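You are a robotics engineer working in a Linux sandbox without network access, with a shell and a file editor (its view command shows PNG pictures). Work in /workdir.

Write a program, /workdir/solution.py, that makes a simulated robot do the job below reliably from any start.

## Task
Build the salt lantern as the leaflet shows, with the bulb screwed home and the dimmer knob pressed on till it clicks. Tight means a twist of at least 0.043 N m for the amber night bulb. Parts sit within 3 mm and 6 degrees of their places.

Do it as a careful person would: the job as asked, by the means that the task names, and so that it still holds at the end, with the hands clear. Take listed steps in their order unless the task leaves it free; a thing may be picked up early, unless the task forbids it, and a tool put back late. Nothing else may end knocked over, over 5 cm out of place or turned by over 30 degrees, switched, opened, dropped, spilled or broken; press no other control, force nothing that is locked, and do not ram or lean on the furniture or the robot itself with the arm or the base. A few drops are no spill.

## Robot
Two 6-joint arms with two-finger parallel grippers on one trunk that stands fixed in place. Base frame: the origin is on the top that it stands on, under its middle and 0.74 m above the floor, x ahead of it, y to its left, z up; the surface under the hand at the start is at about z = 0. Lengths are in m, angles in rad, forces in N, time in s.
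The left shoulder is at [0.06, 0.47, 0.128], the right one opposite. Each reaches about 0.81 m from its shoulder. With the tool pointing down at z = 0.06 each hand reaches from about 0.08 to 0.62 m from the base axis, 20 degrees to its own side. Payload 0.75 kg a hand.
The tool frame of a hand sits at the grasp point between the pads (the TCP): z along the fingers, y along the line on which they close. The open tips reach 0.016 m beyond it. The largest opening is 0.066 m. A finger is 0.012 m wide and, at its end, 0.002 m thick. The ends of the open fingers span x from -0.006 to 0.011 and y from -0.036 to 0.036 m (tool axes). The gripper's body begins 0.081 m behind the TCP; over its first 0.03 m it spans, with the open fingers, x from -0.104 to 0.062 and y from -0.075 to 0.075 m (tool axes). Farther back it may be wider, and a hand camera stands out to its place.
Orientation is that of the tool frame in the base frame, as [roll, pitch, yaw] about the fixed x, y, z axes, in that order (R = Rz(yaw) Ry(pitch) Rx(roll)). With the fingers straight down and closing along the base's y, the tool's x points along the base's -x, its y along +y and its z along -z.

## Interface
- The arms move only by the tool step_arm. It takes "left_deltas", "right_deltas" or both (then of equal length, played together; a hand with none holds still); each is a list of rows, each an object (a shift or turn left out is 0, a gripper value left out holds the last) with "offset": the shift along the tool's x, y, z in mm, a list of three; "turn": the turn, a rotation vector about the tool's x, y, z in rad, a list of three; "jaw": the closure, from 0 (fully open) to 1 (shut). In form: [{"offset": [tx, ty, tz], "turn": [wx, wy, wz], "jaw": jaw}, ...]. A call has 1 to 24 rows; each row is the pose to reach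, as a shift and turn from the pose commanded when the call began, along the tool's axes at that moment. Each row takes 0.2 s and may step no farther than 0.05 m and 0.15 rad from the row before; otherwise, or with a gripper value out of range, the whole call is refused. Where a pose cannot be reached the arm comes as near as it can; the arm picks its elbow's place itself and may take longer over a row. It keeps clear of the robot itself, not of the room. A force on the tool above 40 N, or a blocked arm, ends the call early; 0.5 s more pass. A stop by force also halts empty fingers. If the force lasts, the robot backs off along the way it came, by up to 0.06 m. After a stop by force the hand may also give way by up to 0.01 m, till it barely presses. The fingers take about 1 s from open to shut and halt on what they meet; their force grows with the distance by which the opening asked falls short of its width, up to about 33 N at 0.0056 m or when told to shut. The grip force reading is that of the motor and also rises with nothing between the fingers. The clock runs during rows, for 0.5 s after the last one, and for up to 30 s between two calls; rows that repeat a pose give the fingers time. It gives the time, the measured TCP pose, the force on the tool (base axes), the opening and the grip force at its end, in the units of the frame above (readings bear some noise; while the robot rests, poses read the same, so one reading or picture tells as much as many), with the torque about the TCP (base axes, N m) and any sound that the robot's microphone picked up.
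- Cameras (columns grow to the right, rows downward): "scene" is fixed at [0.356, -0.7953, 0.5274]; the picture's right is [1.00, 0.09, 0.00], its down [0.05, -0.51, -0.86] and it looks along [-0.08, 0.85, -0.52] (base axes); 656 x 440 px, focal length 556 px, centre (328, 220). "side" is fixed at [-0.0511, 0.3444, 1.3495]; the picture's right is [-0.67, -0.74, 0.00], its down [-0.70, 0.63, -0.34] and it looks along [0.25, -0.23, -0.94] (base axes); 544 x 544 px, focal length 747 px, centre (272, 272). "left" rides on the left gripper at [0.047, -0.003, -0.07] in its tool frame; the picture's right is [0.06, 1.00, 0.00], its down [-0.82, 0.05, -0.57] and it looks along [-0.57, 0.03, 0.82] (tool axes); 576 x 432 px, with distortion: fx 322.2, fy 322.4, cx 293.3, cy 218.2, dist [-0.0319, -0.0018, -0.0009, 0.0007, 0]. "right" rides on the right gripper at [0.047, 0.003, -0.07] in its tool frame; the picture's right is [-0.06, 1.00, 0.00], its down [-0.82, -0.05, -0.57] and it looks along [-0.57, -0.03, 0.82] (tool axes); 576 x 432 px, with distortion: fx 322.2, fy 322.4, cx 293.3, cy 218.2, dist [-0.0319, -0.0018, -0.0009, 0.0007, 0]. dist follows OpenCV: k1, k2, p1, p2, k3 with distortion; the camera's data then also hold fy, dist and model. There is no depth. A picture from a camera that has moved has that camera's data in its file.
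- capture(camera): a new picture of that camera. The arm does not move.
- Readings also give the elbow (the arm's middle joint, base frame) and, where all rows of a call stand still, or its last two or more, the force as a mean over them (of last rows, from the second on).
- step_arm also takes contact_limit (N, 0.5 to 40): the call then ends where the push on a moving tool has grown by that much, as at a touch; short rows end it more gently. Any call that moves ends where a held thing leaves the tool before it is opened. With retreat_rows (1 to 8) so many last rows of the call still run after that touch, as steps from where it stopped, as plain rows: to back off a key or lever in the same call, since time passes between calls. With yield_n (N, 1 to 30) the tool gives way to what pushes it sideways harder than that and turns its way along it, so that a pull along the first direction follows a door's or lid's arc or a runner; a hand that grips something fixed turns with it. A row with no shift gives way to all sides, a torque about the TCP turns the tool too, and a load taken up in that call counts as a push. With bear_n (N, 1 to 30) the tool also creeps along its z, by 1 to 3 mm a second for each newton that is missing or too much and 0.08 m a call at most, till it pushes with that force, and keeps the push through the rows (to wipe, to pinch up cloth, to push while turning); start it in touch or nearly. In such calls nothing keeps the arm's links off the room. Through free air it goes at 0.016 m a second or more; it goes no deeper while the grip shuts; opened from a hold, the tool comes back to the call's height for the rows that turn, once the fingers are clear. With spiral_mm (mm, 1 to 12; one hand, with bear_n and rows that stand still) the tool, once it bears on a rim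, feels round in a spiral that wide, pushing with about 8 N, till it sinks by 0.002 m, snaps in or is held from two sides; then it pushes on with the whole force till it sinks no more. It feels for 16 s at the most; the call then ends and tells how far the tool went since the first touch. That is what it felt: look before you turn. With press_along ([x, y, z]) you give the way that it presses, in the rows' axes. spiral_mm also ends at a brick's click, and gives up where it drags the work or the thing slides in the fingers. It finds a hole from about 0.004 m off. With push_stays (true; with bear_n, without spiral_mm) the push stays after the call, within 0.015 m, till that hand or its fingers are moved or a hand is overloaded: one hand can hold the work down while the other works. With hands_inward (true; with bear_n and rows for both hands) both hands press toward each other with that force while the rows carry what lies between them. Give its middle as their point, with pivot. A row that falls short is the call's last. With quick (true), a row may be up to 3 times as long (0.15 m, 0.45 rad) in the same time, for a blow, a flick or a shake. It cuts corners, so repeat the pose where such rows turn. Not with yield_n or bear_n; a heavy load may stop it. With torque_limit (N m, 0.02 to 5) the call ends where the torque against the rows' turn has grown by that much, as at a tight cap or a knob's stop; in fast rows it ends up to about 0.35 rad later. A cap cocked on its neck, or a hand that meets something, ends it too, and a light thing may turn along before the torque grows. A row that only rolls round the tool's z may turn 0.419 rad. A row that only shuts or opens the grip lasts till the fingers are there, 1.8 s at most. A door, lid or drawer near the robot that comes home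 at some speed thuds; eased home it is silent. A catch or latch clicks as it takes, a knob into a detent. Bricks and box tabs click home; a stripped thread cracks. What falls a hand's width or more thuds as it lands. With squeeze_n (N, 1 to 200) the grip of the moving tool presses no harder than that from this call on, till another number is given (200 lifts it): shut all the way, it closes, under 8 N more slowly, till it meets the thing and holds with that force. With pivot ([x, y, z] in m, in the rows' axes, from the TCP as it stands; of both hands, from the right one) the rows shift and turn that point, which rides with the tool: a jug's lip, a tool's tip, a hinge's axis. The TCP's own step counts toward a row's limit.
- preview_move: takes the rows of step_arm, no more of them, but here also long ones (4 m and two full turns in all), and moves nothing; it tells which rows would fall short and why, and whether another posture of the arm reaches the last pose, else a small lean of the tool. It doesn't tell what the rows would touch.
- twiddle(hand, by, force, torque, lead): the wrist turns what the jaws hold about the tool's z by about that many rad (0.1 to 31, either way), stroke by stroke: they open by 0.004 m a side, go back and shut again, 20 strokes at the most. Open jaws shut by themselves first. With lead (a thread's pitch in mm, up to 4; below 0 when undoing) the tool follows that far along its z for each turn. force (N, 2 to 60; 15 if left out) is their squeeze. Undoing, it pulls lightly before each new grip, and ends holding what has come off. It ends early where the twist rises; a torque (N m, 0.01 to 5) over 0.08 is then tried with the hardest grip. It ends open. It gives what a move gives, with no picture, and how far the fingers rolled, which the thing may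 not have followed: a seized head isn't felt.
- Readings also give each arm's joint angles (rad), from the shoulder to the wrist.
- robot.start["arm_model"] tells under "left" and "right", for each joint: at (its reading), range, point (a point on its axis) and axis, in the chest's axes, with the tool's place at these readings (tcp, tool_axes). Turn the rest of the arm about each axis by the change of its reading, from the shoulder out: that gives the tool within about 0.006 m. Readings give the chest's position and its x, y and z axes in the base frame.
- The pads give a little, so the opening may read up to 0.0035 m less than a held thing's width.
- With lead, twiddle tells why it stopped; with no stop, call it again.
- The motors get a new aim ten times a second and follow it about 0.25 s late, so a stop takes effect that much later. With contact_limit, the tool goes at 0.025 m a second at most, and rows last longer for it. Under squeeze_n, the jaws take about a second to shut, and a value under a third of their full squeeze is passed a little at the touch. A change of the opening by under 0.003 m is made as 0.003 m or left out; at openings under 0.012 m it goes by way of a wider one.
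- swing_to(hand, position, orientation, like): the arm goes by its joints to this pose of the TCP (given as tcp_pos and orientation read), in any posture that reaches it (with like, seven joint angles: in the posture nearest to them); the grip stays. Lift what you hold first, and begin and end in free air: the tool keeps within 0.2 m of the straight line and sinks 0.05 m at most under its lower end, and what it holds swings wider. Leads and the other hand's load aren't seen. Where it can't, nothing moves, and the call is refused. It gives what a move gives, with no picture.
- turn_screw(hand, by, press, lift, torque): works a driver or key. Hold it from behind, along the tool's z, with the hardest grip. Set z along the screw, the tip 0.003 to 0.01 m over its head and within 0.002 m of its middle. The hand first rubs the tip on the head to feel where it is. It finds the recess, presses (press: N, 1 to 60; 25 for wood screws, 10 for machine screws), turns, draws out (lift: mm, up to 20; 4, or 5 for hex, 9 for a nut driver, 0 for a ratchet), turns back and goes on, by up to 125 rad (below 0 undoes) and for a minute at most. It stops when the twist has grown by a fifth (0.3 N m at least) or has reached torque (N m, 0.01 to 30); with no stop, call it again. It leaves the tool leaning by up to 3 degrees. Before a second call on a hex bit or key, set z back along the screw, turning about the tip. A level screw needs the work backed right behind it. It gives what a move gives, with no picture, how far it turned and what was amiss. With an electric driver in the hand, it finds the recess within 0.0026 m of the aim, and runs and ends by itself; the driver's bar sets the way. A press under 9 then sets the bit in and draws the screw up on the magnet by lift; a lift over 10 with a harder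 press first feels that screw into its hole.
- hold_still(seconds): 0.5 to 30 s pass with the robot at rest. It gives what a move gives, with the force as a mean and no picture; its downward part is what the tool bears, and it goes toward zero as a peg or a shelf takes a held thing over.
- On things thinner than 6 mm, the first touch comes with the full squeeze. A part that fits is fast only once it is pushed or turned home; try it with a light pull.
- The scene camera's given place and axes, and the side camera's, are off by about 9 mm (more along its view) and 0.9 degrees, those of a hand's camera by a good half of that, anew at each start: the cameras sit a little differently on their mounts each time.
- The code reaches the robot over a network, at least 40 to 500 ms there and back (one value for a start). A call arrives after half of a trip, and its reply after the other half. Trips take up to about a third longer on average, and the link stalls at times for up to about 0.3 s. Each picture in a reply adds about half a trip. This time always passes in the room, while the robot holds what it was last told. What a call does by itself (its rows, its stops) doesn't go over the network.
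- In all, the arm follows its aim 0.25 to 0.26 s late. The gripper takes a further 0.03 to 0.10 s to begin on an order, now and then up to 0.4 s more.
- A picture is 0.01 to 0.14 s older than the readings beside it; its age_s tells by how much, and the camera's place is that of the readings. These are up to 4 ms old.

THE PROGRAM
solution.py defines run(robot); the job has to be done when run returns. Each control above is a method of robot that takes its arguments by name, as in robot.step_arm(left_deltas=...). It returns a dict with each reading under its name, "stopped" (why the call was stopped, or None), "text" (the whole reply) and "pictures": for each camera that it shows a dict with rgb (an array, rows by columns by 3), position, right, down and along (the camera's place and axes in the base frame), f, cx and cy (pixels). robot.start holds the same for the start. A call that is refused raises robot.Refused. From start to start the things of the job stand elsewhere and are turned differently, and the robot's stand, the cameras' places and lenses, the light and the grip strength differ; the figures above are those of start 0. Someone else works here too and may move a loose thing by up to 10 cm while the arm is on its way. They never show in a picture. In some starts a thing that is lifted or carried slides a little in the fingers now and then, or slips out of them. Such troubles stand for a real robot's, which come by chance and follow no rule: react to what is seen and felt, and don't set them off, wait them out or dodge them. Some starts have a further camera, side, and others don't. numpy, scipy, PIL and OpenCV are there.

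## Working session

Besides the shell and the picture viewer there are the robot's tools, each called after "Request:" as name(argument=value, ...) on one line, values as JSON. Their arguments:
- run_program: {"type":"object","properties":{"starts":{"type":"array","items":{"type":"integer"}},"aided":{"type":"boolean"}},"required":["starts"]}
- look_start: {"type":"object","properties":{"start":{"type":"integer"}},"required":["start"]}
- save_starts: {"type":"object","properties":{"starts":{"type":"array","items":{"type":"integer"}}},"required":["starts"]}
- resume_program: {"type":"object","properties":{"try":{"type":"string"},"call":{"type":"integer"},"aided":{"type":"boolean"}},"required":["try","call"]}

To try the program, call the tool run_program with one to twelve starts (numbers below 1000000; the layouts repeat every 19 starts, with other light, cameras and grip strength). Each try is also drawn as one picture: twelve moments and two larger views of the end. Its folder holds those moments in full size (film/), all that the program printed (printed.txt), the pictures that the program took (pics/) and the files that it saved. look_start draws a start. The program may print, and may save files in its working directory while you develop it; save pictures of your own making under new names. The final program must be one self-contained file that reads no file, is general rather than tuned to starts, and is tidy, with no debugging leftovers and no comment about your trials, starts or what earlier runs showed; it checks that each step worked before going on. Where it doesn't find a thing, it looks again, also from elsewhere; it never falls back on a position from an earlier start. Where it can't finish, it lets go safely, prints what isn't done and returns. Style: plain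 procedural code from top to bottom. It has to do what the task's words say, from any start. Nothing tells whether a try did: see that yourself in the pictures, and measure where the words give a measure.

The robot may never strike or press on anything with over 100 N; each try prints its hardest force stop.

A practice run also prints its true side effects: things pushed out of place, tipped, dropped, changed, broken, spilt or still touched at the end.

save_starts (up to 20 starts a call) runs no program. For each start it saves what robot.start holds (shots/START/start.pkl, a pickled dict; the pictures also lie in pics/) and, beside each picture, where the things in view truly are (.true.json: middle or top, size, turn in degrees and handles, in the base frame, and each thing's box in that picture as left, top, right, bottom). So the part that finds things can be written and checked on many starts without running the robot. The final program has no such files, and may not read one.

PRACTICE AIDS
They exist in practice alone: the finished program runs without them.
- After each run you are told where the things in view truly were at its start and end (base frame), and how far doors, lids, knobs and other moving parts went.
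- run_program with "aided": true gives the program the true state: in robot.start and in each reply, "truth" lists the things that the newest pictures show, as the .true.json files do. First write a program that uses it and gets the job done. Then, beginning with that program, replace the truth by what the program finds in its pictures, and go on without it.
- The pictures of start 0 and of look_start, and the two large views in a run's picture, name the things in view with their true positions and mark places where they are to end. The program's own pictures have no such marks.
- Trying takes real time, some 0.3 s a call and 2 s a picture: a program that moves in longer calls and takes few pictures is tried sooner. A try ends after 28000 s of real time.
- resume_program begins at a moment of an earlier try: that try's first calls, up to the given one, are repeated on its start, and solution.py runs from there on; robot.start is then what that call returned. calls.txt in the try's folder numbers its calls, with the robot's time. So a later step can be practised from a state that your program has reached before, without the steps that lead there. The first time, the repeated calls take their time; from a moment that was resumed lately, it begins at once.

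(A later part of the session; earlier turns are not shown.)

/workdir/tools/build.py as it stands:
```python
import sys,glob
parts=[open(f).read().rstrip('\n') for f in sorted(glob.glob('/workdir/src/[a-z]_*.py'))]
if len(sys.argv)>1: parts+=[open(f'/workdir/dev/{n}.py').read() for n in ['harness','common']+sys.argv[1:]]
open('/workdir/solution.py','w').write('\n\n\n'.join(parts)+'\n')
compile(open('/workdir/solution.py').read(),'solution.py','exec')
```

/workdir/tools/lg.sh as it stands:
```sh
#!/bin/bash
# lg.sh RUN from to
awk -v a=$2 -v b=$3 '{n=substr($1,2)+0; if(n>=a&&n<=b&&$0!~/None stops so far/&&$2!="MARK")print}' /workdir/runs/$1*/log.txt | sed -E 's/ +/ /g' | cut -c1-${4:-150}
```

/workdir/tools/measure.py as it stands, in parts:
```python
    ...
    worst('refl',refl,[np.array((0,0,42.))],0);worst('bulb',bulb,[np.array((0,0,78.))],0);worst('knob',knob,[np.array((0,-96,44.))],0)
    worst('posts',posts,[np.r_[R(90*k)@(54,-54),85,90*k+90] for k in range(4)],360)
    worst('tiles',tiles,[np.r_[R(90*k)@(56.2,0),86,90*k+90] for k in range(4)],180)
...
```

View /workdir/v/a.png

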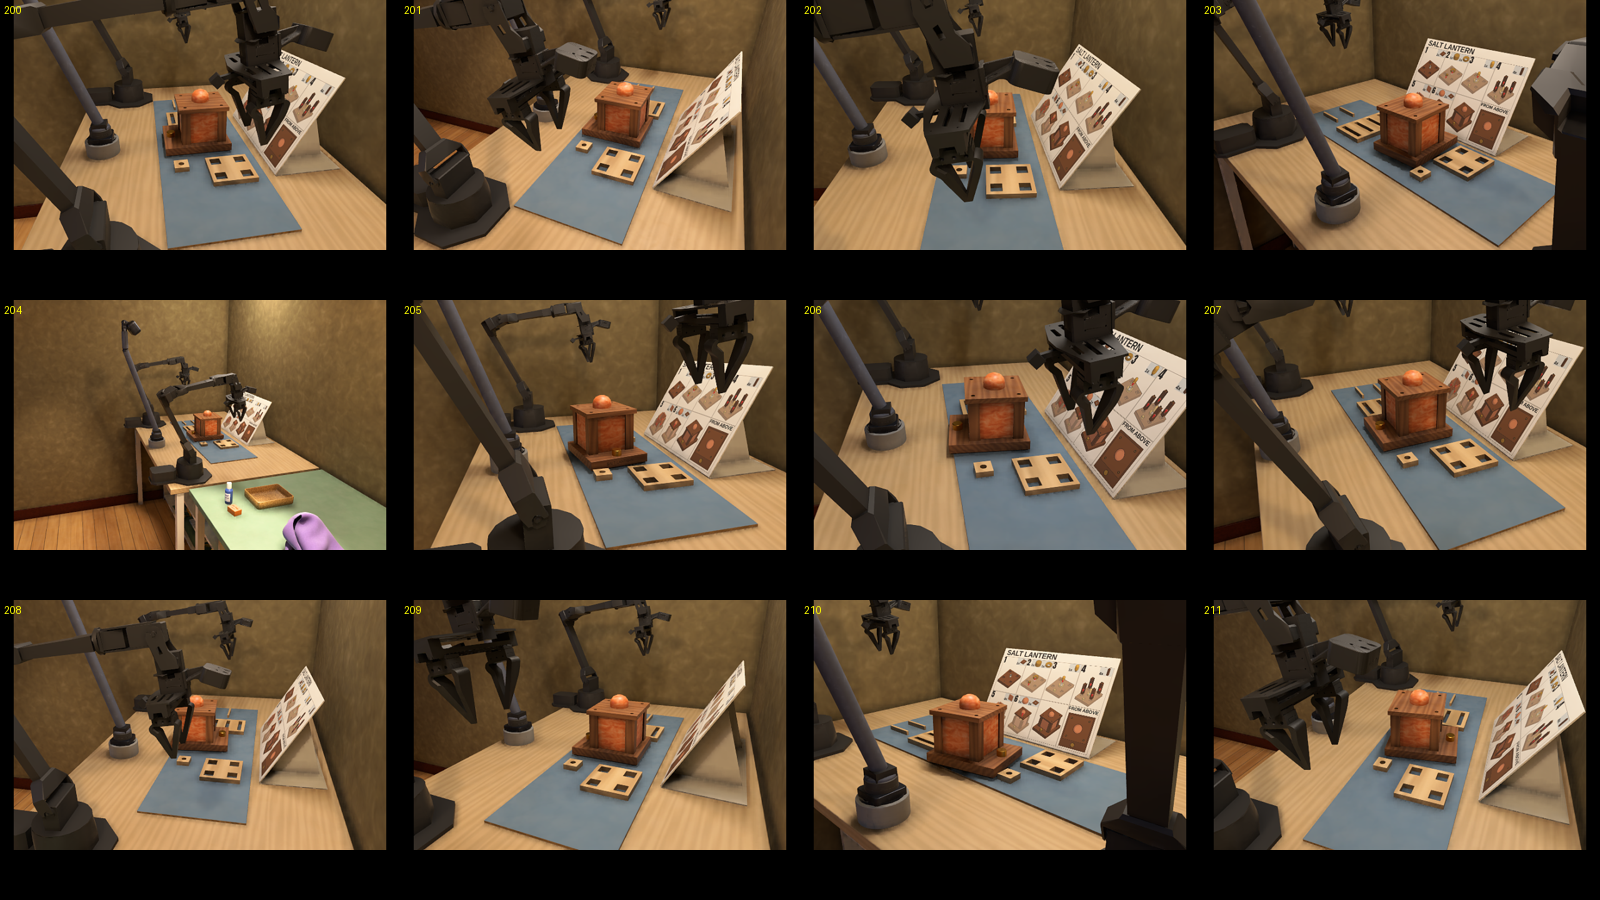

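```bash
cd /workdir && sed -i 's/@(54,-54),85,90\*k+90\]/@(54,-54),85,90*k-90]/' tools/measure.py && python3 tools/measure.py v/end039.txt | grep -o "'posts': '[^']*'" | tr '\n' ' '; echo; ls runs/039_start208/pics | head -5; ls runs/039_start208/pics | wc -l; grep -n twiddle runs/039_start208/calls.txt; awk '$1>=186 && $1<=206' runs/039_start208/calls.txt | tr '\n' ';'; ls runs/039_start208/film runs/039_start210/film runs/039_start202/film | tr '\n' ' '
```

```text
'posts': '1.0/0' 'posts': '0.8/1' 'posts': '1.0/1' 'posts': '1.2/0' 'posts': '1.0/1' 'posts': '1.5/0' 'posts': '1.5/1' 'posts': '1.0/1' 'posts': '1.0/0' 'posts': '1.4/0' 'posts': '0.8/1' 'posts': '1.1/1' 
000_left.json
000_left.png
000_right.json
000_right.png
000_scene.json
336
153:153 344.6 s twiddle
183:183 425.7 s twiddle
184:184 438.8 s twiddle
186 442.5 s step_arm;187 448.0 s step_arm;188 448.0 s capture;189 448.1 s capture;190 454.7 s step_arm;191 455.8 s step_arm;192 456.6 s swing_to;193 462.0 s step_arm;194 465.4 s step_arm;195 465.4 s capture;196 467.9 s step_arm;197 467.9 s capture;198 472.9 s step_arm;199 474.1 s step_arm;200 475.3 s step_arm;201 477.6 s step_arm;202 477.7 s capture;203 484.0 s step_arm;204 489.3 s step_arm;205 490.1 s step_arm;206 495.5 s step_arm;runs/039_start202/film: 00_0s.png 01_42s.png 02_87s.png 03_131s.png 04_193s.png 05_273s.png 06_442s.png 07_624s.png 08_865s.png 09_1015s.png 10_1193s.png 11_1339s.png  runs/039_start208/film: 00_0s.png 01_47s.png 02_87s.png 03_113s.png 04_163s.png 05_229s.png 06_345s.png 07_489s.png 08_681s.png 09_802s.png 10_947s.png 11_1105s.png  runs/039_start210/film: 00_0s.png 01_41s.png 02_87s.png 03_129s.png 04_179s.png 05_257s.png 06_389s.png 07_556s.png 08_773s.png 09_909s.png 10_1068s.png 11_1216s.png 
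```

```bash
cd /workdir && ls runs/039_start208/pics | grep png | tr '\n' ' ' | cut -c1-1500; echo; python3 - <<'EOF'
from PIL import Image,ImageDraw
fs=['039_start208/film/07_489s','039_start208/film/08_681s','039_start210/film/04_179s','039_start210/film/05_257s','039_start202/film/07_624s','039_start202/film/08_865s']
W=Image.new('RGB',(3*530,2*360))
for k,f in enumerate(fs):
    im=Image.open(f'/workdir/runs/{f}.png').convert('RGB');w,h=im.size
    im=im.resize((530,int(530*h/w)));ImageDraw.Draw(im).text((4,4),f,fill='yellow');W.paste(im,(k%3*530,k//3*360))
W.save('/workdir/v/a.png')
EOF
```

```text
000_left.png 000_right.png 000_scene.png 000_side.png 003_right.png 005_right.png 009_left.png 011_left.png 016_right.png 018_right.png 021_right.png 026_left.png 029_left.png 032_left.png 038_right.png 040_right.png 043_right.png 048_right.png 050_right.png 057_right.png 069_right.png 070_left.png 072_right.png 073_left.png 075_right.png 076_left.png 080_right.png 081_left.png 088_left.png 102_left.png 104_left.png 110_left.png 119_left.png 120_right.png 122_left.png 123_right.png 127_left.png 128_right.png 131_left.png 132_right.png 137_right.png 142_right.png 144_right.png 150_right.png 155_right.png 159_left.png 161_left.png 168_left.png 178_left.png 180_right.png 182_left.png 183_right.png 190_left.png 191_right.png 195_left.png 226_right.png 227_left.png 234_left.png 236_left.png 241_left.png 250_left.png 251_right.png 254_left.png 255_right.png 257_left.png 258_right.png 262_left.png 263_right.png 270_left.png 272_left.png 278_left.png 285_left.png 286_right.png 290_left.png 291_right.png 293_left.png 294_right.png 297_left.png 298_right.png 304_right.png 307_right.png 312_right.png 318_right.png 319_left.png 323_right.png 324_left.png 326_right.png 327_left.png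 330_right.png 331_left.png 335_right.png 337_right.png 342_right.png 350_right.png 351_left.png 354_right.png 355_left.png 357_right.png 358_left.png 361_right.png 362_left.png 369_left.png 371_left.png 376_left.png 384_left.png 385_right.png 387_left.png 388_right.png 392_left.png 393_right.png 396_left.png 39
```

View /workdir/v/a.png

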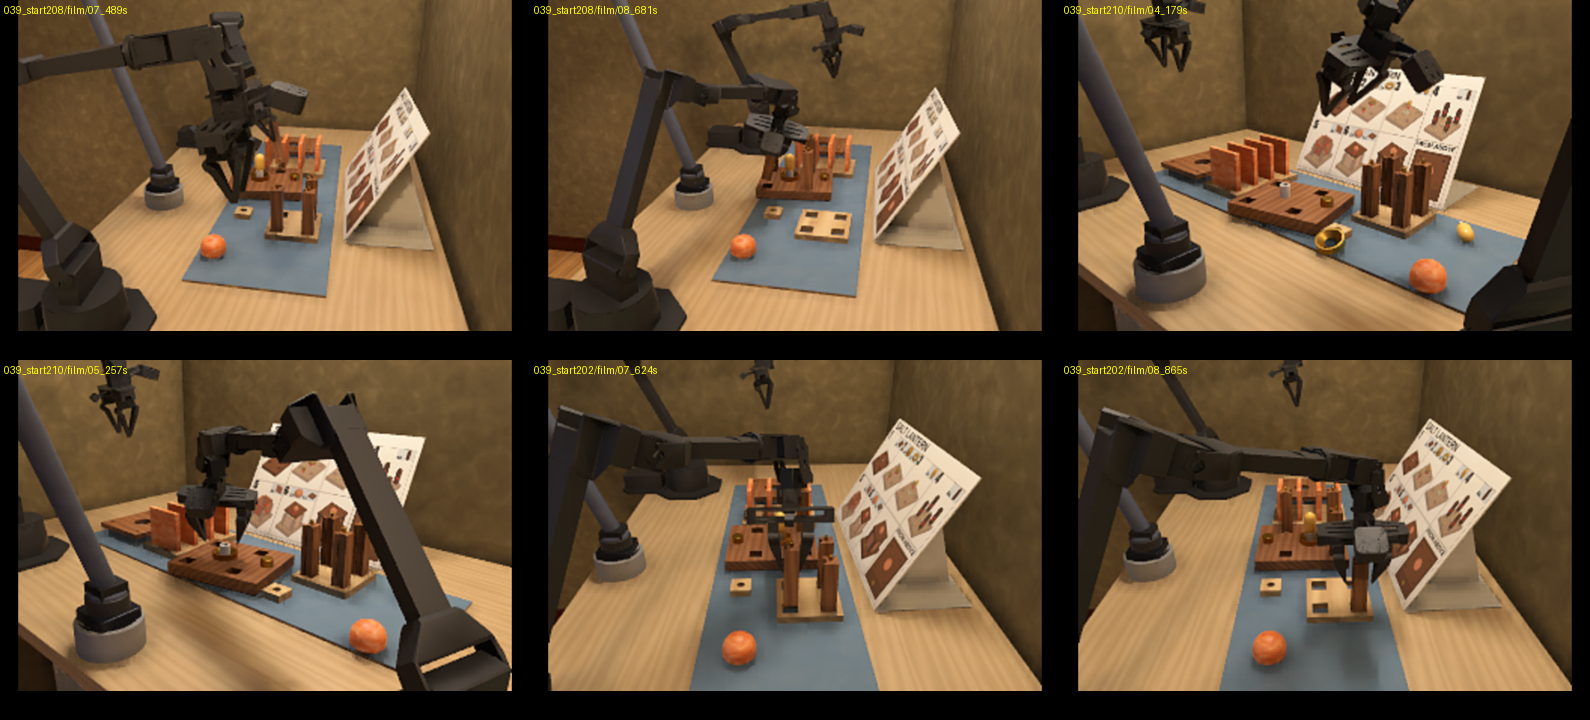

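```bash
cd /workdir && python3 tools/build.py lay full
```

```text
(no output)
```

Request:
run_program(starts=[212,213,214,215,216,217,218,219,220,221,222,223], aided=true)

```text
start 212: the program ran to its end; ended at 1150 s after 524 calls; force stops 0; side effects: none; picture: runs/040_start212/film.png
truly, at the start (base frame, m): lantern plinth middle [0.325, 0.108, 0.034], turned -100.0 degrees; brass reflector middle [0.241, -0.134, 0.012], turned 18.0 degrees; grooved post middle [0.373, -0.054, 0.069], turned -90.0 degrees; grooved post middle [0.373, -0.124, 0.069], turned -90.0 degrees; grooved post middle [0.443, -0.054, 0.069], turned -90.0 degrees; grooved post middle [0.443, -0.124, 0.069], turned -90.0 degrees; salt tile middle [0.284, 0.271, 0.056], turned -90.0 degrees; salt tile middle [0.334, 0.271, 0.056], turned -90.0 degrees; salt tile middle [0.384, 0.271, 0.056], turned -90.0 degrees; salt tile middle [0.434, 0.271, 0.056], turned -90.0 degrees; lantern roof middle [0.339, 0.431, 0.026], turned -90.0 degrees; salt dome middle [0.239, -0.249, 0.027], turned -99.0 degrees; amber night bulb middle [0.383, -0.314, 0.019], turned 155.0 degrees; brass dimmer knob middle [0.204, -0.02, 0.008], turned -113.0 degrees; project board middle [0.358, 0.096, 0.011], turned -90.0 degrees; lantern leaflet middle [0.611, 0.1, 0.133], turned -90.0 degrees
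truly, at the end (base frame, m): lantern plinth middle [0.324, 0.109, 0.034], turned -100.0 degrees; brass reflector middle [0.341, 0.106, 0.042], turned -83.0 degrees; grooved post middle [0.404, 0.15, 0.085], turned -10.0 degrees; grooved post middle [0.279, 0.062, 0.085], turned 170.0 degrees; grooved post middle [0.298, 0.168, 0.085], turned 80.0 degrees; grooved post middle [0.386, 0.043, 0.085], turned -100.0 degrees; salt tile middle [0.331, 0.051, 0.086], turned 170.0 degrees; salt tile middle [0.286, 0.115, 0.086], turned 80.0 degrees; salt tile middle [0.351, 0.161, 0.086], turned -10.0 degrees; salt tile middle [0.397, 0.097, 0.086], turned 81.0 degrees; lantern roof middle [0.343, 0.106, 0.144], turned 80.0 degrees; salt dome middle [0.341, 0.106, 0.163], turned 142.0 degrees; amber night bulb middle [0.342, 0.106, 0.078], turned 24.0 degrees; brass dimmer knob middle [0.247, 0.123, 0.044], turned 147.0 degrees; tray middle [0.306, -0.75, 0.018], turned -90.0 degrees; project board middle [0.358, 0.096, 0.011], turned -90.0 degrees
The lantern is built.

start 213: the program ran to its end; ended at 1259 s after 523 calls; force stops 0; side effects: none; picture: runs/040_start213/film.png
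truly, at the start (base frame, m): lantern plinth middle [0.261, 0.007, 0.034], turned -174.0 degrees; brass reflector middle [0.082, -0.208, 0.006], turned 4.0 degrees; grooved post middle [0.321, -0.15, 0.069], turned -90.0 degrees; grooved post middle [0.321, -0.22, 0.069], turned -90.0 degrees; grooved post middle [0.391, -0.15, 0.069], turned -90.0 degrees; grooved post middle [0.391, -0.22, 0.069], turned -90.0 degrees; salt tile middle [0.231, 0.175, 0.056], turned -90.0 degrees; salt tile middle [0.281, 0.175, 0.056], turned -90.0 degrees; salt tile middle [0.331, 0.175, 0.056], turned -90.0 degrees; salt tile middle [0.381, 0.175, 0.056], turned -90.0 degrees; lantern roof middle [0.286, 0.335, 0.026], turned -90.0 degrees; salt dome middle [0.184, -0.365, 0.027], turned 120.0 degrees; amber night bulb middle [0.119, -0.193, 0.013], turned 11.0 degrees; brass dimmer knob middle [0.413, -0.284, 0.014], turned -40.0 degrees; project board middle [0.306, 0.0, 0.011], turned -90.0 degrees; lantern leaflet middle [0.567, 0.03, 0.133], turned -89.0 degrees
truly, at the end (base frame, m): lantern plinth middle [0.257, 0.01, 0.034], turned -176.0 degrees; brass reflector middle [0.259, -0.009, 0.042], turned -128.0 degrees; grooved post middle [0.201, 0.042, 0.085], turned 94.0 degrees; grooved post middle [0.209, -0.066, 0.085], turned -176.0 degrees; grooved post middle [0.309, 0.049, 0.085], turned 4.0 degrees; grooved post middle [0.316, -0.058, 0.085], turned -86.0 degrees; salt tile middle [0.263, -0.064, 0.086], turned -175.0 degrees; salt tile middle [0.314, -0.004, 0.086], turned 94.0 degrees; salt tile middle [0.203, -0.013, 0.086], turned -86.0 degrees; salt tile middle [0.254, 0.048, 0.086], turned 4.0 degrees; lantern roof middle [0.26, -0.009, 0.144],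 turned 94.0 degrees; salt dome middle [0.259, -0.008, 0.163], turned 36.0 degrees; amber night bulb middle [0.259, -0.008, 0.078], turned -111.0 degrees; brass dimmer knob middle [0.252, 0.087, 0.044], turned -36.0 degrees
The lantern is built.

start 214: the program ran to its end; ended at 1208 s after 557 calls; force stops 0; side effects: none; picture: runs/040_start214/film.png
truly, at the start (base frame, m): lantern plinth middle [0.315, -0.011, 0.034], turned 96.0 degrees; brass reflector middle [0.134, -0.241, 0.009], turned 23.0 degrees; grooved post middle [0.311, -0.141, 0.069], turned -91.0 degrees; grooved post middle [0.31, -0.211, 0.069], turned -91.0 degrees; grooved post middle [0.381, -0.142, 0.069], turned -91.0 degrees; grooved post middle [0.38, -0.212, 0.069], turned -91.0 degrees; salt tile middle [0.226, 0.185, 0.056], turned -91.0 degrees; salt tile middle [0.276, 0.184, 0.056], turned -91.0 degrees; salt tile middle [0.326, 0.184, 0.056], turned -91.0 degrees; salt tile middle [0.376, 0.183, 0.056], turned -91.0 degrees; lantern roof middle [0.283, 0.344, 0.026], turned -91.0 degrees; salt dome middle [0.193, -0.357, 0.027], turned -139.0 degrees; amber night bulb middle [0.314, -0.299, 0.019], turned -86.0 degrees; brass dimmer knob middle [0.342, -0.363, 0.014], turned -178.0 degrees; project board middle [0.298, 0.009, 0.011], turned -91.0 degrees; lantern leaflet middle [0.566, 0.035, 0.133], turned -90.0 degrees
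truly, at the end (base frame, m): lantern plinth middle [0.315, -0.013, 0.034], turned 96.0 degrees; brass reflector middle [0.298, -0.015, 0.042], turned 120.0 degrees; grooved post middle [0.357, -0.063, 0.085], turned -83.0 degrees; grooved post middle [0.345, 0.045, 0.085], turned 7.0 degrees; grooved post middle [0.238, 0.034, 0.085], turned 96.0 degrees; grooved post middle [0.249, -0.074, 0.085], turned -174.0 degrees; salt tile middle [0.353, -0.008, 0.086], turned 96.0 degrees; salt tile middle [0.302, -0.071, 0.086], turned -173.0 degrees; salt tile middle [0.241, -0.019, 0.086], turned -84.0 degrees; salt tile middle [0.291, 0.041, 0.086], turned 5.0 degrees; lantern roof middle [0.298, -0.015, 0.144], turned 6.0 degrees; salt dome middle [0.299, -0.015, 0.163], turned 4.0 degrees; amber night bulb middle [0.298, -0.015, 0.078], turned -84.0 degrees; brass dimmer knob middle [0.393, -0.005, 0.044], turned -9.0 degrees
The lantern is built.

start 215: the program ran to its end; ended at 1364 s after 609 calls; force stops 0; side effects: none; picture: runs/040_start215/film.png
truly, at the start (base frame, m): lantern plinth middle [0.332, 0.053, 0.034], turned -91.0 degrees; brass reflector middle [0.216, -0.159, 0.012], turned 176.0 degrees; grooved post middle [0.363, -0.097, 0.069], turned -91.0 degrees; grooved post middle [0.362, -0.167, 0.069], turned -91.0 degrees; grooved post middle [0.433, -0.098, 0.069], turned -91.0 degrees; grooved post middle [0.432, -0.168, 0.069], turned -91.0 degrees; salt tile middle [0.278, 0.229, 0.056], turned -91.0 degrees; salt tile middle [0.328, 0.228, 0.056], turned -91.0 degrees; salt tile middle [0.378, 0.228, 0.056], turned -91.0 degrees; salt tile middle [0.428, 0.227, 0.056], turned -91.0 degrees; lantern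 roof middle [0.335, 0.388, 0.026], turned -91.0 degrees; salt dome middle [0.195, -0.256, 0.025], turned 61.0 degrees; amber night bulb middle [0.418, -0.353, 0.019], turned -142.0 degrees; brass dimmer knob middle [0.372, -0.336, 0.014], turned 54.0 degrees; project board middle [0.35, 0.053, 0.011], turned -91.0 degrees; lantern leaflet middle [0.616, 0.064, 0.133], turned -92.0 degrees
truly, at the end (base frame, m): lantern plinth middle [0.332, 0.053, 0.034], turned -91.0 degrees; brass reflector middle [0.351, 0.053, 0.042], turned 70.0 degrees; grooved post middle [0.405, 0.107, 0.085], turned -1.0 degrees; grooved post middle [0.297, 0.108, 0.085], turned 89.0 degrees; grooved post middle [0.295, 0.0, 0.085], turned 179.0 degrees; grooved post middle [0.404, -0.002, 0.085], turned -91.0 degrees; salt tile middle [0.35, -0.003, 0.086], turned 179.0 degrees; salt tile middle [0.293, 0.055, 0.086], turned 89.0 degrees; salt tile middle [0.351, 0.109, 0.086], turned 0.0 degrees; salt tile middle [0.407, 0.052, 0.086], turned -91.0 degrees; lantern roof middle [0.35, 0.054, 0.144], turned 89.0 degrees; salt dome middle [0.351, 0.053, 0.163], turned 91.0 degrees; brass dimmer knob middle [0.254, 0.054, 0.044], turned -51.0 degrees; tray middle [0.306, -0.8, 0.018], turned -90.0 degrees
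Setback: the dome has swung in the fingers.
The lantern is built.

start 216: the program ran to its end; ended at 1208 s after 543 calls; force stops 0; side effects: none; picture: runs/040_start216/film.png
truly, at the start (base frame, m): lantern plinth middle [0.255, 0.133, 0.034], turned 90.0 degrees; brass reflector middle [0.172, -0.143, 0.012], turned 84.0 degrees; grooved post middle [0.321, -0.05, 0.069], turned -90.0 degrees; grooved post middle [0.321, -0.12, 0.069], turned -90.0 degrees; grooved post middle [0.391, -0.05, 0.069], turned -90.0 degrees; grooved post middle [0.391, -0.12, 0.069], turned -90.0 degrees; salt tile middle [0.231, 0.275, 0.056], turned -90.0 degrees; salt tile middle [0.281, 0.275, 0.056], turned -90.0 degrees; salt tile middle [0.331, 0.275, 0.056], turned -90.0 degrees; salt tile middle [0.381, 0.275, 0.056], turned -90.0 degrees; lantern roof middle [0.286, 0.435, 0.026], turned -90.0 degrees; salt dome middle [0.21, -0.28, 0.027], turned -162.0 degrees; amber night bulb middle [0.359, -0.288, 0.019], turned -175.0 degrees; brass dimmer knob middle [0.179, -0.058, 0.014], turned -143.0 degrees; project board middle [0.306, 0.1, 0.011], turned -90.0 degrees; lantern leaflet middle [0.563, 0.184, 0.133], turned -89.0 degrees
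truly, at the end (base frame, m): lantern plinth middle [0.254, 0.133, 0.034], turned 90.0 degrees; brass reflector middle [0.237, 0.133, 0.042], turned 24.0 degrees; grooved post middle [0.29, 0.187, 0.085], turned 0.0 degrees; grooved post middle [0.182, 0.079, 0.085], turned 179.0 degrees; grooved post middle [0.182, 0.188, 0.085], turned 89.0 degrees; grooved post middle [0.29, 0.079, 0.085], turned -90.0 degrees; salt tile middle [0.292, 0.133, 0.086], turned -90.0 degrees; salt tile middle [0.18, 0.134, 0.086], turned -91.0 degrees; salt tile middle [0.236, 0.189, 0.086], turned 0.0 degrees; salt tile middle [0.235, 0.076, 0.086], turned 180.0 degrees; lantern roof middle [0.237, 0.134, 0.144], turned 0.0 degrees; salt dome middle [0.236, 0.134, 0.163], turned 110.0 degrees; amber night bulb middle [0.236, 0.133, 0.078], turned -155.0 degrees; brass dimmer knob middle [0.332, 0.133, 0.044], turned -51.0 degrees; tray middle [0.256, -0.75, 0.018], turned -90.0 degrees; lantern leaflet middle [0.563, 0.184, 0.133], turned -89.0 degrees
Setback: the dome is not where it was.
The lantern is built.

start 217: the program ran to its end; ended at 1492 s after 604 calls; force stops 0; side effects: none; picture: runs/040_start217/film.png
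truly, at the start (base frame, m): lantern plinth middle [0.331, -0.048, 0.034], turned -112.0 degrees; brass reflector middle [0.107, -0.251, 0.006], turned 134.0 degrees; grooved post middle [0.371, -0.2, 0.069], turned -90.0 degrees; grooved post middle [0.371, -0.269, 0.069], turned -90.0 degrees; grooved post middle [0.441, -0.2, 0.069], turned -90.0 degrees; grooved post middle [0.441, -0.269, 0.069], turned -90.0 degrees; salt tile middle [0.281, 0.125, 0.056], turned -90.0 degrees; salt tile middle [0.331, 0.125, 0.056], turned -90.0 degrees; salt tile middle [0.381, 0.125, 0.056], turned -90.0 degrees; salt tile middle [0.431, 0.125, 0.056], turned -90.0 degrees; lantern roof middle [0.336, 0.285, 0.026], turned -90.0 degrees; salt dome middle [0.222, -0.399, 0.027], turned -175.0 degrees; amber night bulb middle [0.314, -0.3, 0.019], turned -28.0 degrees; brass dimmer knob middle [0.355, -0.377, 0.014], turned -175.0 degrees; project board middle [0.356, -0.049, 0.011], turned -90.0 degrees; lantern leaflet middle [0.621, -0.09, 0.133], turned -90.0 degrees
truly, at the end (base frame, m): lantern plinth middle [0.331, -0.049, 0.034], turned -112.0 degrees; brass reflector middle [0.348, -0.056, 0.042], turned 22.0 degrees; grooved post middle [0.277, -0.085, 0.085], turned 159.0 degrees; grooved post middle [0.318, 0.015, 0.085], turned 68.0 degrees; grooved post middle [0.378, -0.126, 0.085], turned -112.0 degrees; grooved post middle [0.418, -0.025, 0.085], turned -22.0 degrees; salt tile middle [0.4, -0.076, 0.086], turned -112.0 degrees; salt tile middle [0.328, -0.107, 0.086], turned 159.0 degrees; salt tile middle [0.295, -0.033, 0.086], turned 68.0 degrees; salt tile middle [0.369, -0.003, 0.086], turned -22.0 degrees; lantern roof middle [0.348, -0.055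, 0.144], turned 158.0 degrees; salt dome middle [0.347, -0.055, 0.163], turned 72.0 degrees; amber night bulb middle [0.347, -0.055, 0.078], turned 5.0 degrees; brass dimmer knob middle [0.258, -0.019, 0.044], turned 87.0 degrees
Setback: the post slipped out of the fingers.
The lantern is built.

start 218: the program ran to its end; ended at 1366 s after 583 calls; force stops 0; side effects: none; picture: runs/040_start218/film.png
truly, at the start (base frame, m): lantern plinth middle [0.264, 0.01, 0.034], turned 178.0 degrees; brass reflector middle [0.165, -0.271, 0.011], turned -177.0 degrees; grooved post middle [0.322, -0.14, 0.069], turned -90.0 degrees; grooved post middle [0.323, -0.21, 0.069], turned -90.0 degrees; grooved post middle [0.392, -0.139, 0.069], turned -90.0 degrees; grooved post middle [0.393, -0.209, 0.069], turned -90.0 degrees; salt tile middle [0.231, 0.185, 0.056], turned -90.0 degrees; salt tile middle [0.281, 0.185, 0.056], turned -90.0 degrees; salt tile middle [0.331, 0.185, 0.056], turned -90.0 degrees; salt tile middle [0.381, 0.186, 0.056], turned -90.0 degrees; lantern roof middle [0.285, 0.345, 0.026], turned -90.0 degrees; salt dome middle [0.201, -0.365, 0.027], turned 8.0 degrees; amber night bulb middle [0.177, -0.175, 0.019], turned -162.0 degrees; brass dimmer knob middle [0.261, -0.297, 0.014], turned 6.0 degrees; project board middle [0.307, 0.01, 0.011], turned -90.0 degrees; lantern leaflet middle [0.562, -0.021, 0.133], turned -90.0 degrees
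truly, at the end (base frame, m): lantern plinth middle [0.264, 0.01, 0.034], turned 178.0 degrees; brass reflector middle [0.263, -0.009, 0.042], turned 7.0 degrees; grooved post middle [0.316, -0.064, 0.085], turned -92.0 degrees; grooved post middle [0.319, 0.044, 0.085], turned -2.0 degrees; grooved post middle [0.212, 0.048, 0.085], turned 88.0 degrees; grooved post middle [0.208, -0.06, 0.085], turned 178.0 degrees; salt tile middle [0.207, -0.005, 0.086], turned 88.0 degrees; salt tile middle [0.319, -0.011, 0.086], turned -91.0 degrees; salt tile middle [0.262, -0.064, 0.086], turned -3.0 degrees; salt tile middle [0.265, 0.048, 0.086], turned 178.0 degrees; lantern roof middle [0.264, -0.007, 0.144], turned 88.0 degrees; salt dome middle [0.265, -0.008, 0.163], turned -174.0 degrees; amber night bulb middle [0.264, -0.008, 0.078], turned -57.0 degrees; brass dimmer knob middle [0.267, 0.088, 0.044], turned -101.0 degrees
Setback: the tile slipped out of the fingers.
The lantern is built.

start 219: the program ran to its end; ended at 1576 s after 631 calls; force stops 0; side effects: none; picture: runs/040_start219/film.png
truly, at the start (base frame, m): lantern plinth middle [0.289, 0.003, 0.034], turned -90.0 degrees; brass reflector middle [0.195, -0.248, 0.012], turned 176.0 degrees; grooved post middle [0.323, -0.147, 0.069], turned -90.0 degrees; grooved post middle [0.323, -0.217, 0.069], turned -90.0 degrees; grooved post middle [0.393, -0.146, 0.069], turned -90.0 degrees; grooved post middle [0.393, -0.216, 0.069], turned -90.0 degrees; salt tile middle [0.23, 0.177, 0.056], turned -90.0 degrees; salt tile middle [0.28, 0.178, 0.056], turned -90.0 degrees; salt tile middle [0.33, 0.178, 0.056], turned -90.0 degrees; salt tile middle [0.38,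 0.178, 0.056], turned -90.0 degrees; lantern roof middle [0.284, 0.338, 0.026], turned -90.0 degrees; salt dome middle [0.207, -0.366, 0.027], turned 171.0 degrees; amber night bulb middle [0.103, -0.128, 0.013], turned 47.0 degrees; brass dimmer knob middle [0.388, -0.265, 0.014], turned -15.0 degrees; project board middle [0.307, 0.003, 0.011], turned -90.0 degrees; lantern leaflet middle [0.567, -0.008, 0.133], turned -90.0 degrees
truly, at the end (base frame, m): lantern plinth middle [0.288, 0.004, 0.034], turned -89.0 degrees; brass reflector middle [0.305, 0.004, 0.042], turned -92.0 degrees; grooved post middle [0.252, -0.05, 0.085], turned -180.0 degrees; grooved post middle [0.36, 0.059, 0.085], turned 1.0 degrees; grooved post middle [0.361, -0.049, 0.085], turned -89.0 degrees; grooved post middle [0.251, 0.058, 0.085], turned 90.0 degrees; salt tile middle [0.306, -0.052, 0.086], turned -179.0 degrees; salt tile middle [0.363, 0.006, 0.086], turned 90.0 degrees; salt tile middle [0.25, 0.004, 0.086], turned 90.0 degrees; salt tile middle [0.305, 0.061, 0.086], turned 1.0 degrees; lantern roof middle [0.306, 0.005, 0.144], turned 0.0 degrees; salt dome middle [0.215, -0.252, 0.027], turned 129.0 degrees; amber night bulb middle [0.306, 0.004, 0.078], turned 59.0 degrees; brass dimmer knob middle [0.21, 0.003, 0.044], turned -104.0 degrees
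Setback: the dome slipped out of the fingers.
Setback: the dome slipped out of the fingers.
Setback: the dome is not seen in the hand.
Setback: the dome cannot be brought over its place.
Setback: what lies there does not look like the dome.
Setback: what lies there does not look like the dome.
Setback: what lies there does not look like the dome.
Setback: what lies there does not look like the dome.
Setback: what lies there does not look like the dome.
Not done: dome.

start 220: the program ran to its end; ended at 1337 s after 545 calls; force stops 0; side effects: none; picture: runs/040_start220/film.png
truly, at the start (base frame, m): lantern plinth middle [0.288, 0.0, 0.034], turned -90.0 degrees; brass reflector middle [0.042, -0.22, 0.006], turned -109.0 degrees; grooved post middle [0.321, -0.15, 0.069], turned -90.0 degrees; grooved post middle [0.321, -0.22, 0.069], turned -90.0 degrees; grooved post middle [0.391, -0.15, 0.069], turned -90.0 degrees; grooved post middle [0.391, -0.22, 0.069], turned -90.0 degrees; salt tile middle [0.231, 0.175, 0.056], turned -90.0 degrees; salt tile middle [0.281, 0.175, 0.056], turned -90.0 degrees; salt tile middle [0.331, 0.175, 0.056], turned -90.0 degrees; salt tile middle [0.381, 0.175, 0.056], turned -90.0 degrees; lantern roof middle [0.286, 0.335, 0.026], turned -90.0 degrees; salt dome middle [0.159, -0.355, 0.026], turned 132.0 degrees; amber night bulb middle [0.139, 0.091, 0.013], turned -155.0 degrees; brass dimmer knob middle [0.41, -0.381, 0.014], turned -52.0 degrees; project board middle [0.306, 0.0, 0.011], turned -90.0 degrees; lantern leaflet middle [0.564, -0.024, 0.133], turned -91.0 degrees
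truly, at the end (base frame, m): lantern plinth middle [0.288, 0.001, 0.034], turned -90.0 degrees; brass reflector middle [0.306, 0.001, 0.042], turned -19.0 degrees; grooved post middle [0.36, -0.053, 0.085], turned -91.0 degrees; grooved post middle [0.36, 0.055, 0.085], turned 0.0 degrees; grooved post middle [0.252, -0.054, 0.085], turned 179.0 degrees; grooved post middle [0.252, 0.055, 0.085], turned 90.0 degrees; salt tile middle [0.306, -0.055, 0.086], turned -179.0 degrees; salt tile middle [0.25, 0.001, 0.086], turned 90.0 degrees; salt tile middle [0.306, 0.057, 0.086], turned 0.0 degrees; salt tile middle [0.362, 0.001, 0.086], turned 91.0 degrees; lantern roof middle [0.306, 0.002, 0.144], turned 0.0 degrees; salt dome middle [0.306, 0.0, 0.163], turned -97.0 degrees; amber night bulb middle [0.306, 0.001, 0.078], turned -39.0 degrees; brass dimmer knob middle [0.21, 0.001, 0.044], turned -127.0 degrees
Setback: the bulb is not screwed home.
Setback: the bulb is not screwed home.
The lantern is built.

start 221: the program ran to its end; ended at 1356 s after 538 calls; force stops 0; side effects: none; picture: runs/040_start221/film.png
truly, at the start (base frame, m): lantern plinth middle [0.328, 0.048, 0.034], turned -90.0 degrees; brass reflector middle [0.184, -0.252, 0.009], turned 30.0 degrees; grooved post middle [0.36, -0.102, 0.069], turned -90.0 degrees; grooved post middle [0.36, -0.172, 0.069], turned -90.0 degrees; grooved post middle [0.43, -0.103, 0.069], turned -90.0 degrees; grooved post middle [0.43, -0.173, 0.069], turned -90.0 degrees; salt tile middle [0.271, 0.223, 0.056], turned -90.0 degrees; salt tile middle [0.321, 0.223, 0.056], turned -90.0 degrees; salt tile middle [0.371, 0.223, 0.056], turned -90.0 degrees; salt tile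 middle [0.421, 0.222, 0.056], turned -90.0 degrees; lantern roof middle [0.327, 0.383, 0.026], turned -90.0 degrees; salt dome middle [0.275, -0.272, 0.027], turned -90.0 degrees; amber night bulb middle [0.566, -0.211, 0.013], turned -156.0 degrees; brass dimmer knob middle [0.471, -0.186, 0.014], turned -80.0 degrees; project board middle [0.346, 0.048, 0.011], turned -90.0 degrees; lantern leaflet middle [0.606, 0.045, 0.133], turned -88.0 degrees
truly, at the end (base frame, m): lantern plinth middle [0.328, 0.047, 0.034], turned -90.0 degrees; brass reflector middle [0.347, 0.047, 0.042], turned -75.0 degrees; grooved post middle [0.4, 0.101, 0.085], turned -1.0 degrees; grooved post middle [0.292, 0.102, 0.085], turned 90.0 degrees; grooved post middle [0.292, -0.006, 0.085], turned -180.0 degrees; grooved post middle [0.401, -0.007, 0.085], turned -90.0 degrees; salt tile middle [0.347, -0.009, 0.086], turned 180.0 degrees; salt tile middle [0.402, 0.047, 0.086], turned 90.0 degrees; salt tile middle [0.346, 0.104, 0.086], turned 0.0 degrees; salt tile middle [0.291, 0.048, 0.086], turned 90.0 degrees; lantern roof middle [0.347, 0.048, 0.144], turned -180.0 degrees; salt dome middle [0.346, 0.049, 0.163], turned 59.0 degrees; amber night bulb middle [0.346, 0.047, 0.078], turned 87.0 degrees; brass dimmer knob middle [0.25, 0.048, 0.044], turned -172.0 degrees; tray middle [0.306, -0.8, 0.018], turned -90.0 degrees
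Setback: the fingers did not get hold of the knob.
The lantern is built.

start 222: the program ran to its end; ended at 1241 s after 539 calls; force stops 0; side effects: none; picture: runs/040_start222/film.png
truly, at the start (base frame, m): lantern plinth middle [0.329, 0.079, 0.034], turned 96.0 degrees; brass reflector middle [0.111, -0.101, 0.006], turned -58.0 degrees; grooved post middle [0.323, -0.042, 0.069], turned -90.0 degrees; grooved post middle [0.323, -0.112, 0.069], turned -90.0 degrees; grooved post middle [0.393, -0.042, 0.069], turned -90.0 degrees; grooved post middle [0.393, -0.112, 0.069], turned -90.0 degrees; salt tile middle [0.233, 0.283, 0.056], turned -90.0 degrees; salt tile middle [0.283, 0.283, 0.056], turned -90.0 degrees; salt tile middle [0.333, 0.283, 0.056], turned -90.0 degrees; salt tile middle [0.383, 0.283, 0.056], turned -90.0 degrees; lantern roof middle [0.288, 0.443, 0.026], turned -90.0 degrees; salt dome middle [0.218, -0.176, 0.027], turned 164.0 degrees; amber night bulb middle [0.235, -0.294, 0.019], turned 52.0 degrees; brass dimmer knob middle [0.443, -0.248, 0.014], turned 52.0 degrees; project board middle [0.308, 0.108, 0.011], turned -90.0 degrees; lantern leaflet middle [0.561, 0.1, 0.133], turned -90.0 degrees
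truly, at the end (base frame, m): lantern plinth middle [0.33, 0.079, 0.034], turned 96.0 degrees; brass reflector middle [0.312, 0.077, 0.042], turned 81.0 degrees; grooved post middle [0.36, 0.137, 0.085], turned 6.0 degrees; grooved post middle [0.371, 0.029, 0.085], turned -84.0 degrees; grooved post middle [0.253, 0.125, 0.085], turned 96.0 degrees; grooved post middle [0.264, 0.018, 0.085], turned -174.0 degrees; salt tile middle [0.318, 0.021, 0.086], turned -174.0 degrees; salt tile middle [0.307, 0.133, 0.086], turned 6.0 degrees; salt tile middle [0.257, 0.072, 0.086], turned 96.0 degrees; salt tile middle [0.367, 0.084, 0.086], turned 96.0 degrees; lantern roof middle [0.313, 0.078, 0.144], turned 6.0 degrees; salt dome middle [0.312, 0.076, 0.163], turned -54.0 degrees; brass dimmer knob middle [0.407, 0.087, 0.044], turned 24.0 degrees; tray middle [0.256, -0.75, 0.018], turned -90.0 degrees; project board middle [0.309, 0.107, 0.011], turned -90.0 degrees; pillow mist middle [0.086, -0.72, 0.046], turned -90.0 degrees
The lantern is built.

start 223: the program ran to its end; ended at 1210 s after 513 calls; force stops 0; side effects: none; picture: runs/040_start223/film.png
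truly, at the start (base frame, m): lantern plinth middle [0.328, 0.056, 0.034], turned -89.0 degrees; brass reflector middle [0.226, -0.187, 0.012], turned 37.0 degrees; grooved post middle [0.363, -0.093, 0.069], turned -89.0 degrees; grooved post middle [0.364, -0.163, 0.069], turned -89.0 degrees; grooved post middle [0.433, -0.092, 0.069], turned -89.0 degrees; grooved post middle [0.434, -0.162, 0.069], turned -89.0 degrees; salt tile middle [0.268, 0.231, 0.056], turned -89.0 degrees; salt tile middle [0.318, 0.231, 0.056], turned -89.0 degrees; salt tile middle [0.368, 0.232, 0.056], turned -89.0 degrees; salt tile middle [0.418, 0.233, 0.056], turned -89.0 degrees; lantern roof middle [0.321, 0.391, 0.026], turned -89.0 degrees; salt dome middle [0.221, -0.302, 0.027], turned 141.0 degrees; amber night bulb middle [0.304, -0.352, 0.019], turned 36.0 degrees; brass dimmer knob middle [0.386, -0.334, 0.014], turned 146.0 degrees; project board middle [0.346, 0.057, 0.011], turned -89.0 degrees; lantern leaflet middle [0.617, 0.043, 0.133], turned -89.0 degrees
truly, at the end (base frame, m): lantern plinth middle [0.328, 0.057, 0.034], turned -89.0 degrees; brass reflector middle [0.346, 0.058, 0.042], turned -5.0 degrees; grooved post middle [0.399, 0.112, 0.085], turned 1.0 degrees; grooved post middle [0.291, 0.11, 0.085], turned 91.0 degrees; grooved post middle [0.293, 0.002, 0.085], turned -179.0 degrees; grooved post middle [0.401, 0.004, 0.085], turned -89.0 degrees; salt tile middle [0.347, 0.002, 0.086], turned -179.0 degrees; salt tile middle [0.402, 0.059, 0.086], turned 91.0 degrees; salt tile middle [0.345, 0.113, 0.086], turned 1.0 degrees; salt tile middle [0.29, 0.057, 0.086], turned 91.0 degrees; lantern roof middle [0.347, 0.057, 0.144], turned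 91.0 degrees; salt dome middle [0.346, 0.058, 0.163], turned -39.0 degrees; amber night bulb middle [0.346, 0.057, 0.078], turned 159.0 degrees; brass dimmer knob middle [0.25, 0.056, 0.044], turned 116.0 degrees; pillow mist middle [0.136, -0.77, 0.046], turned -90.0 degrees; tray middle [0.306, -0.8, 0.018], turned -90.0 degrees
The lantern is built.
```

```bash
cd /workdir; grep -n "MARK step" runs/040_start219/log.txt | tail -11 | cut -c1-60; n=$(grep "BUILT roof" runs/040_start219/log.txt | sed 's/\].*//;s/\[//'); bash tools/lg.sh 040_start219 $n 640 190
```

```text
213:[417] MARK step 13 cpu 73.44 wall 1427.55
231:[448] MARK step 14 cpu 76.81 wall 1520.69
251:[479] MARK step 15 cpu 81.74 wall 1608.70
261:[492] MARK step 16 cpu 82.47 wall 1644.37
272:[512] MARK step 17 cpu 90.33 wall 1698.58
291:[549] MARK step 18 cpu 102.00 wall 1817.87
309:[577] MARK step 19 cpu 108.46 wall 1920.21
316:[586] MARK step 20 cpu 111.52 wall 1965.13
325:[606] MARK step 21 cpu 115.47 wall 2045.00
330:[612] MARK step 22 cpu 116.22 wall 2054.10
335:[621] MARK step 23 cpu 118.74 wall 2072.72
[479] BUILT roof 0 [-0.7 0.2 0.5 -0. 0.2 -0.2] 0.95/277
[481] PICK dome right tilt 20 z 18
[484] eye dome [ 0.5 0.3 1.2 -0.3 0. -0. ] 1.00/80
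[486] eye dome [ 0. -0. 0.4 -0.1 0. 0. ] 1.00/79
[489] got [-0.8 0. 0.7] F [2. 0.8 7.1] gap 53.0
[491] look ('right',) [False] board:1.00/19 dome:0.97/60
[491] look off slip [-0.1 0.2 0.5 1. -1.9 1.8] 0.97/60
[492] SAYS step_arm stopped in row 6 (right hand): the held thing left the tool; the commanded pose is now the measured one stopped in row 6 (right hand): the held thing left the tool; the c
[492] SETBACK dome the dome slipped out of the fingers
[501] PICK dome right tilt 20 z 18
[504] eye dome [ 0.1 0.2 0.5 -0.2 -0.1 -0. ] 1.00/80
[506] look ('right',) [False] board:0.97/32
[506] eye dome [ 0. -0. 0. -0.1 0.1 -0. ] 1.00/79
[509] got [0.4 0. 0.6] F [0.8 2. 7.7] gap 53.0
[511] look ('right',) [False] board:1.00/20 dome:1.00/61
[511] look off slip [ 0.1 -0.2 0.9 -1.2 -1.4 -1.6] 1.00/61
[512] SAYS step_arm stopped in row 16 (right hand): the held thing left the tool; the commanded pose is now the measured one heard: thud | stopped in row 16 (right hand): the held thing left
[512] SETBACK dome the dome slipped out of the fingers
[521] PICK dome right tilt -10 z 18
[524] eye dome [-0.5 0.7 2.5 0.3 -0.7 0. ] 0.72/82
[526] eye dome [ 0.4 0.4 0.2 1.2 -1. 0. ] 0.73/81
[529] got [0.2 0. 0.1] F [ 0.5 -0.3 4.4] gap 53.9
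[531] look off slip [ 0.8 -0.1 -1. 3.1 -3.8 0.8] 0.58/62
[535] carry off [ 1.3 -0.8 -1.1 -0.3 -0.2 0.2] F [-1.3 -0.7 -2.5] gap 53.9
[536] carry off [ 0.6 0.3 -0.7 -0.3 -0.1 0. ] F [-2.4 -4.7 -2.6] gap 53.9
[538] look off [ 2.3 -4.9 -8.8 -21.4 -9.2 3.1] slip [ 0.4 -0.3 9. 5.8 18.9 -1.9] 0.58/132
[539] carry off [ 0.2 -0.3 -6.7 -0.3 -0.4 -0.4] F [ 1.9 4.1 -1.2] gap 53.9
[540] carry off [-0.1 -0.7 -0.9 -0.1 0. -0.1] F [-1.4 -4.1 -2.9] gap 53.9
[542] look ('right', 'left') [False, True] board:0.99/104 plinth:0.97/37 dome:0.42/156
[542] look off [-0.2 -0.8 -0.8 -0.1 0.1 -0.1] slip [ 0.4 -0.3 9. 5.8 18.9 -1.9] 0.42/156
[542] SETBACK dome the dome is not seen in the hand
[542] ASIDE dome
[546] look ('right',) [False] dome:0.57/87
[546] look off slip [-1. -0.7 13.2 7.4 22.7 -0.2] 0.57/87
[547] carry off [ 0.5 -0.3 3.1 -0. -0.2 -0.7] F [-0.3 -2.9 10.9] gap 53.9
[549] PICK dome right tilt 10 z 18
[553] eye dome [10.2 -8.2 -1.7 0.8 0.8 0. ] 0.72/80
[555] eye dome [-0.9 1.2 1.6 -0.6 -1.3 0. ] 0.68/78
[558] got [1.1 0. 0.5] F [-0. 0.6 4.5] gap 51.2
[560] look off slip [-3.5 -0.4 2.6 4.9 -4.3 0.3] 0.92/60
[564] carry off [ 1.2 0.2 -0.9 -0.1 -0.5 -0. ] F [-0.6 -0.8 -3.1] gap 51.2
[565] carry off [ 0.3 0.6 -2.2 -0.1 -0.1 0. ] F [-1.5 -3.6 -1.8] gap 51.2
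[567] look off [ 1.4 0.1 15.3 -1. -34. -0.6] slip [ 8.8 0.4 -10. 5.6 -38.1 0. ] 0.56/138
[569] carry off [ 1.9 -0.2 -5.5 -0.3 -0.8 0. ] F [ 2.4 2.9 -2.5] gap 51.2
[570] carry off [ 0.7 -0. -1.1 -0. -0.1 -0.4] F [-1.5 -2.7 -1.1] gap 51.2
[572] look off [ 5.8 -0.4 -1.2 -0.7 -23. -0.2] slip [ 9.3 -0.2 -7.8 6.1 -61.1 -0.8] 0.65/141
[574] carry off [ 0.2 0.7 -1.7 -0. -0.4 0. ] F [-0. 0.1 -0.2] gap 51.2
[575] carry off [ 2.5 0.4 -0.7 -1.5 0.1 -0.7] F [0. 0.4 2.9] gap 51.2
[577] look ('right', 'left') [False, True] board:1.00/57 post3:0.73/37 plinth:0.99/75 dome:0.64/157
[577] look off [ 8.2 1.2 1.7 -0.8 -14.7 -2. ] slip [ 10.8 0.1 -9.1 4.6 -75.9 -0.8] 0.64/157
[577] SETBACK dome the dome cannot be brought over its place
[580] look ('right',) [False] dome:0.75/73
[580] look off slip [ 10.8 0. -9.1 4.5 -75.4 -5.1] 0.75/73
[580] PICK dome left tilt 10 z 18
[584] eye dome [ 0.2 0.6 -1.4 -0.6 -0.9 0. ] 0.55/73
[586] eye dome [-1. -0.6 -3.5 -0.9 -0.6 0. ] 0.63/75
[586] SETBACK dome what lies there does not look like the dome
[592] look off slip [ 10.9 0.2 -9.2 4.2 -76.5 -5.9] 0.78/73
[592] PICK dome left tilt 10 z 18
[596] eye dome [ 0.8 0.3 0.7 -0.2 -1.3 0. ] 0.62/80
[598] eye dome [ 0.2 0.3 -0.7 0.6 -0.4 -0. ] 0.62/74
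[598] SETBACK dome what lies there does not look like the dome
[598] ASIDE dome
[603] look off slip [ 10.8 0.1 -9.6 4.5 -76.4 -6.9] 0.82/73
[604] carry off [ 2.2 0.3 -0.2 -0.1 0. -0. ] F [ 0.4 -0.5 5. ] gap 51.2
[606] PICK dome right tilt 20 z 18
[610] eye dome [ 0.9 0.4 -1.2 0.1 0.2 0. ] 0.49/80
[612] eye dome [ 0. -0.1 0.3 0.1 -0. -0. ] 0.52/79
[612] SETBACK dome what lies there does not look like the dome
[615] PICK dome right tilt 20 z 18
[619] eye dome [ 0.3 -0.9 0. 0.3 0.1 0. ] 0.55/80
[621] eye dome [-0.1 -0.1 -0.1 0.1 -0.1 -0. ] 0.51/79
[621] SETBACK dome what lies there does not look like the dome
[624] PICK dome right tilt 40 z 19
[628] eye dome [ 0.3 -0.1 0.9 1.2 -0.4 -0. ] 0.49/81
[630] eye dome [-3.4 0.8 -5. 3.5 -0.2 0. ] 0.62/80
[630] SETBACK dome what lies there does not look like the dome
[631] END cpu 121.11
```

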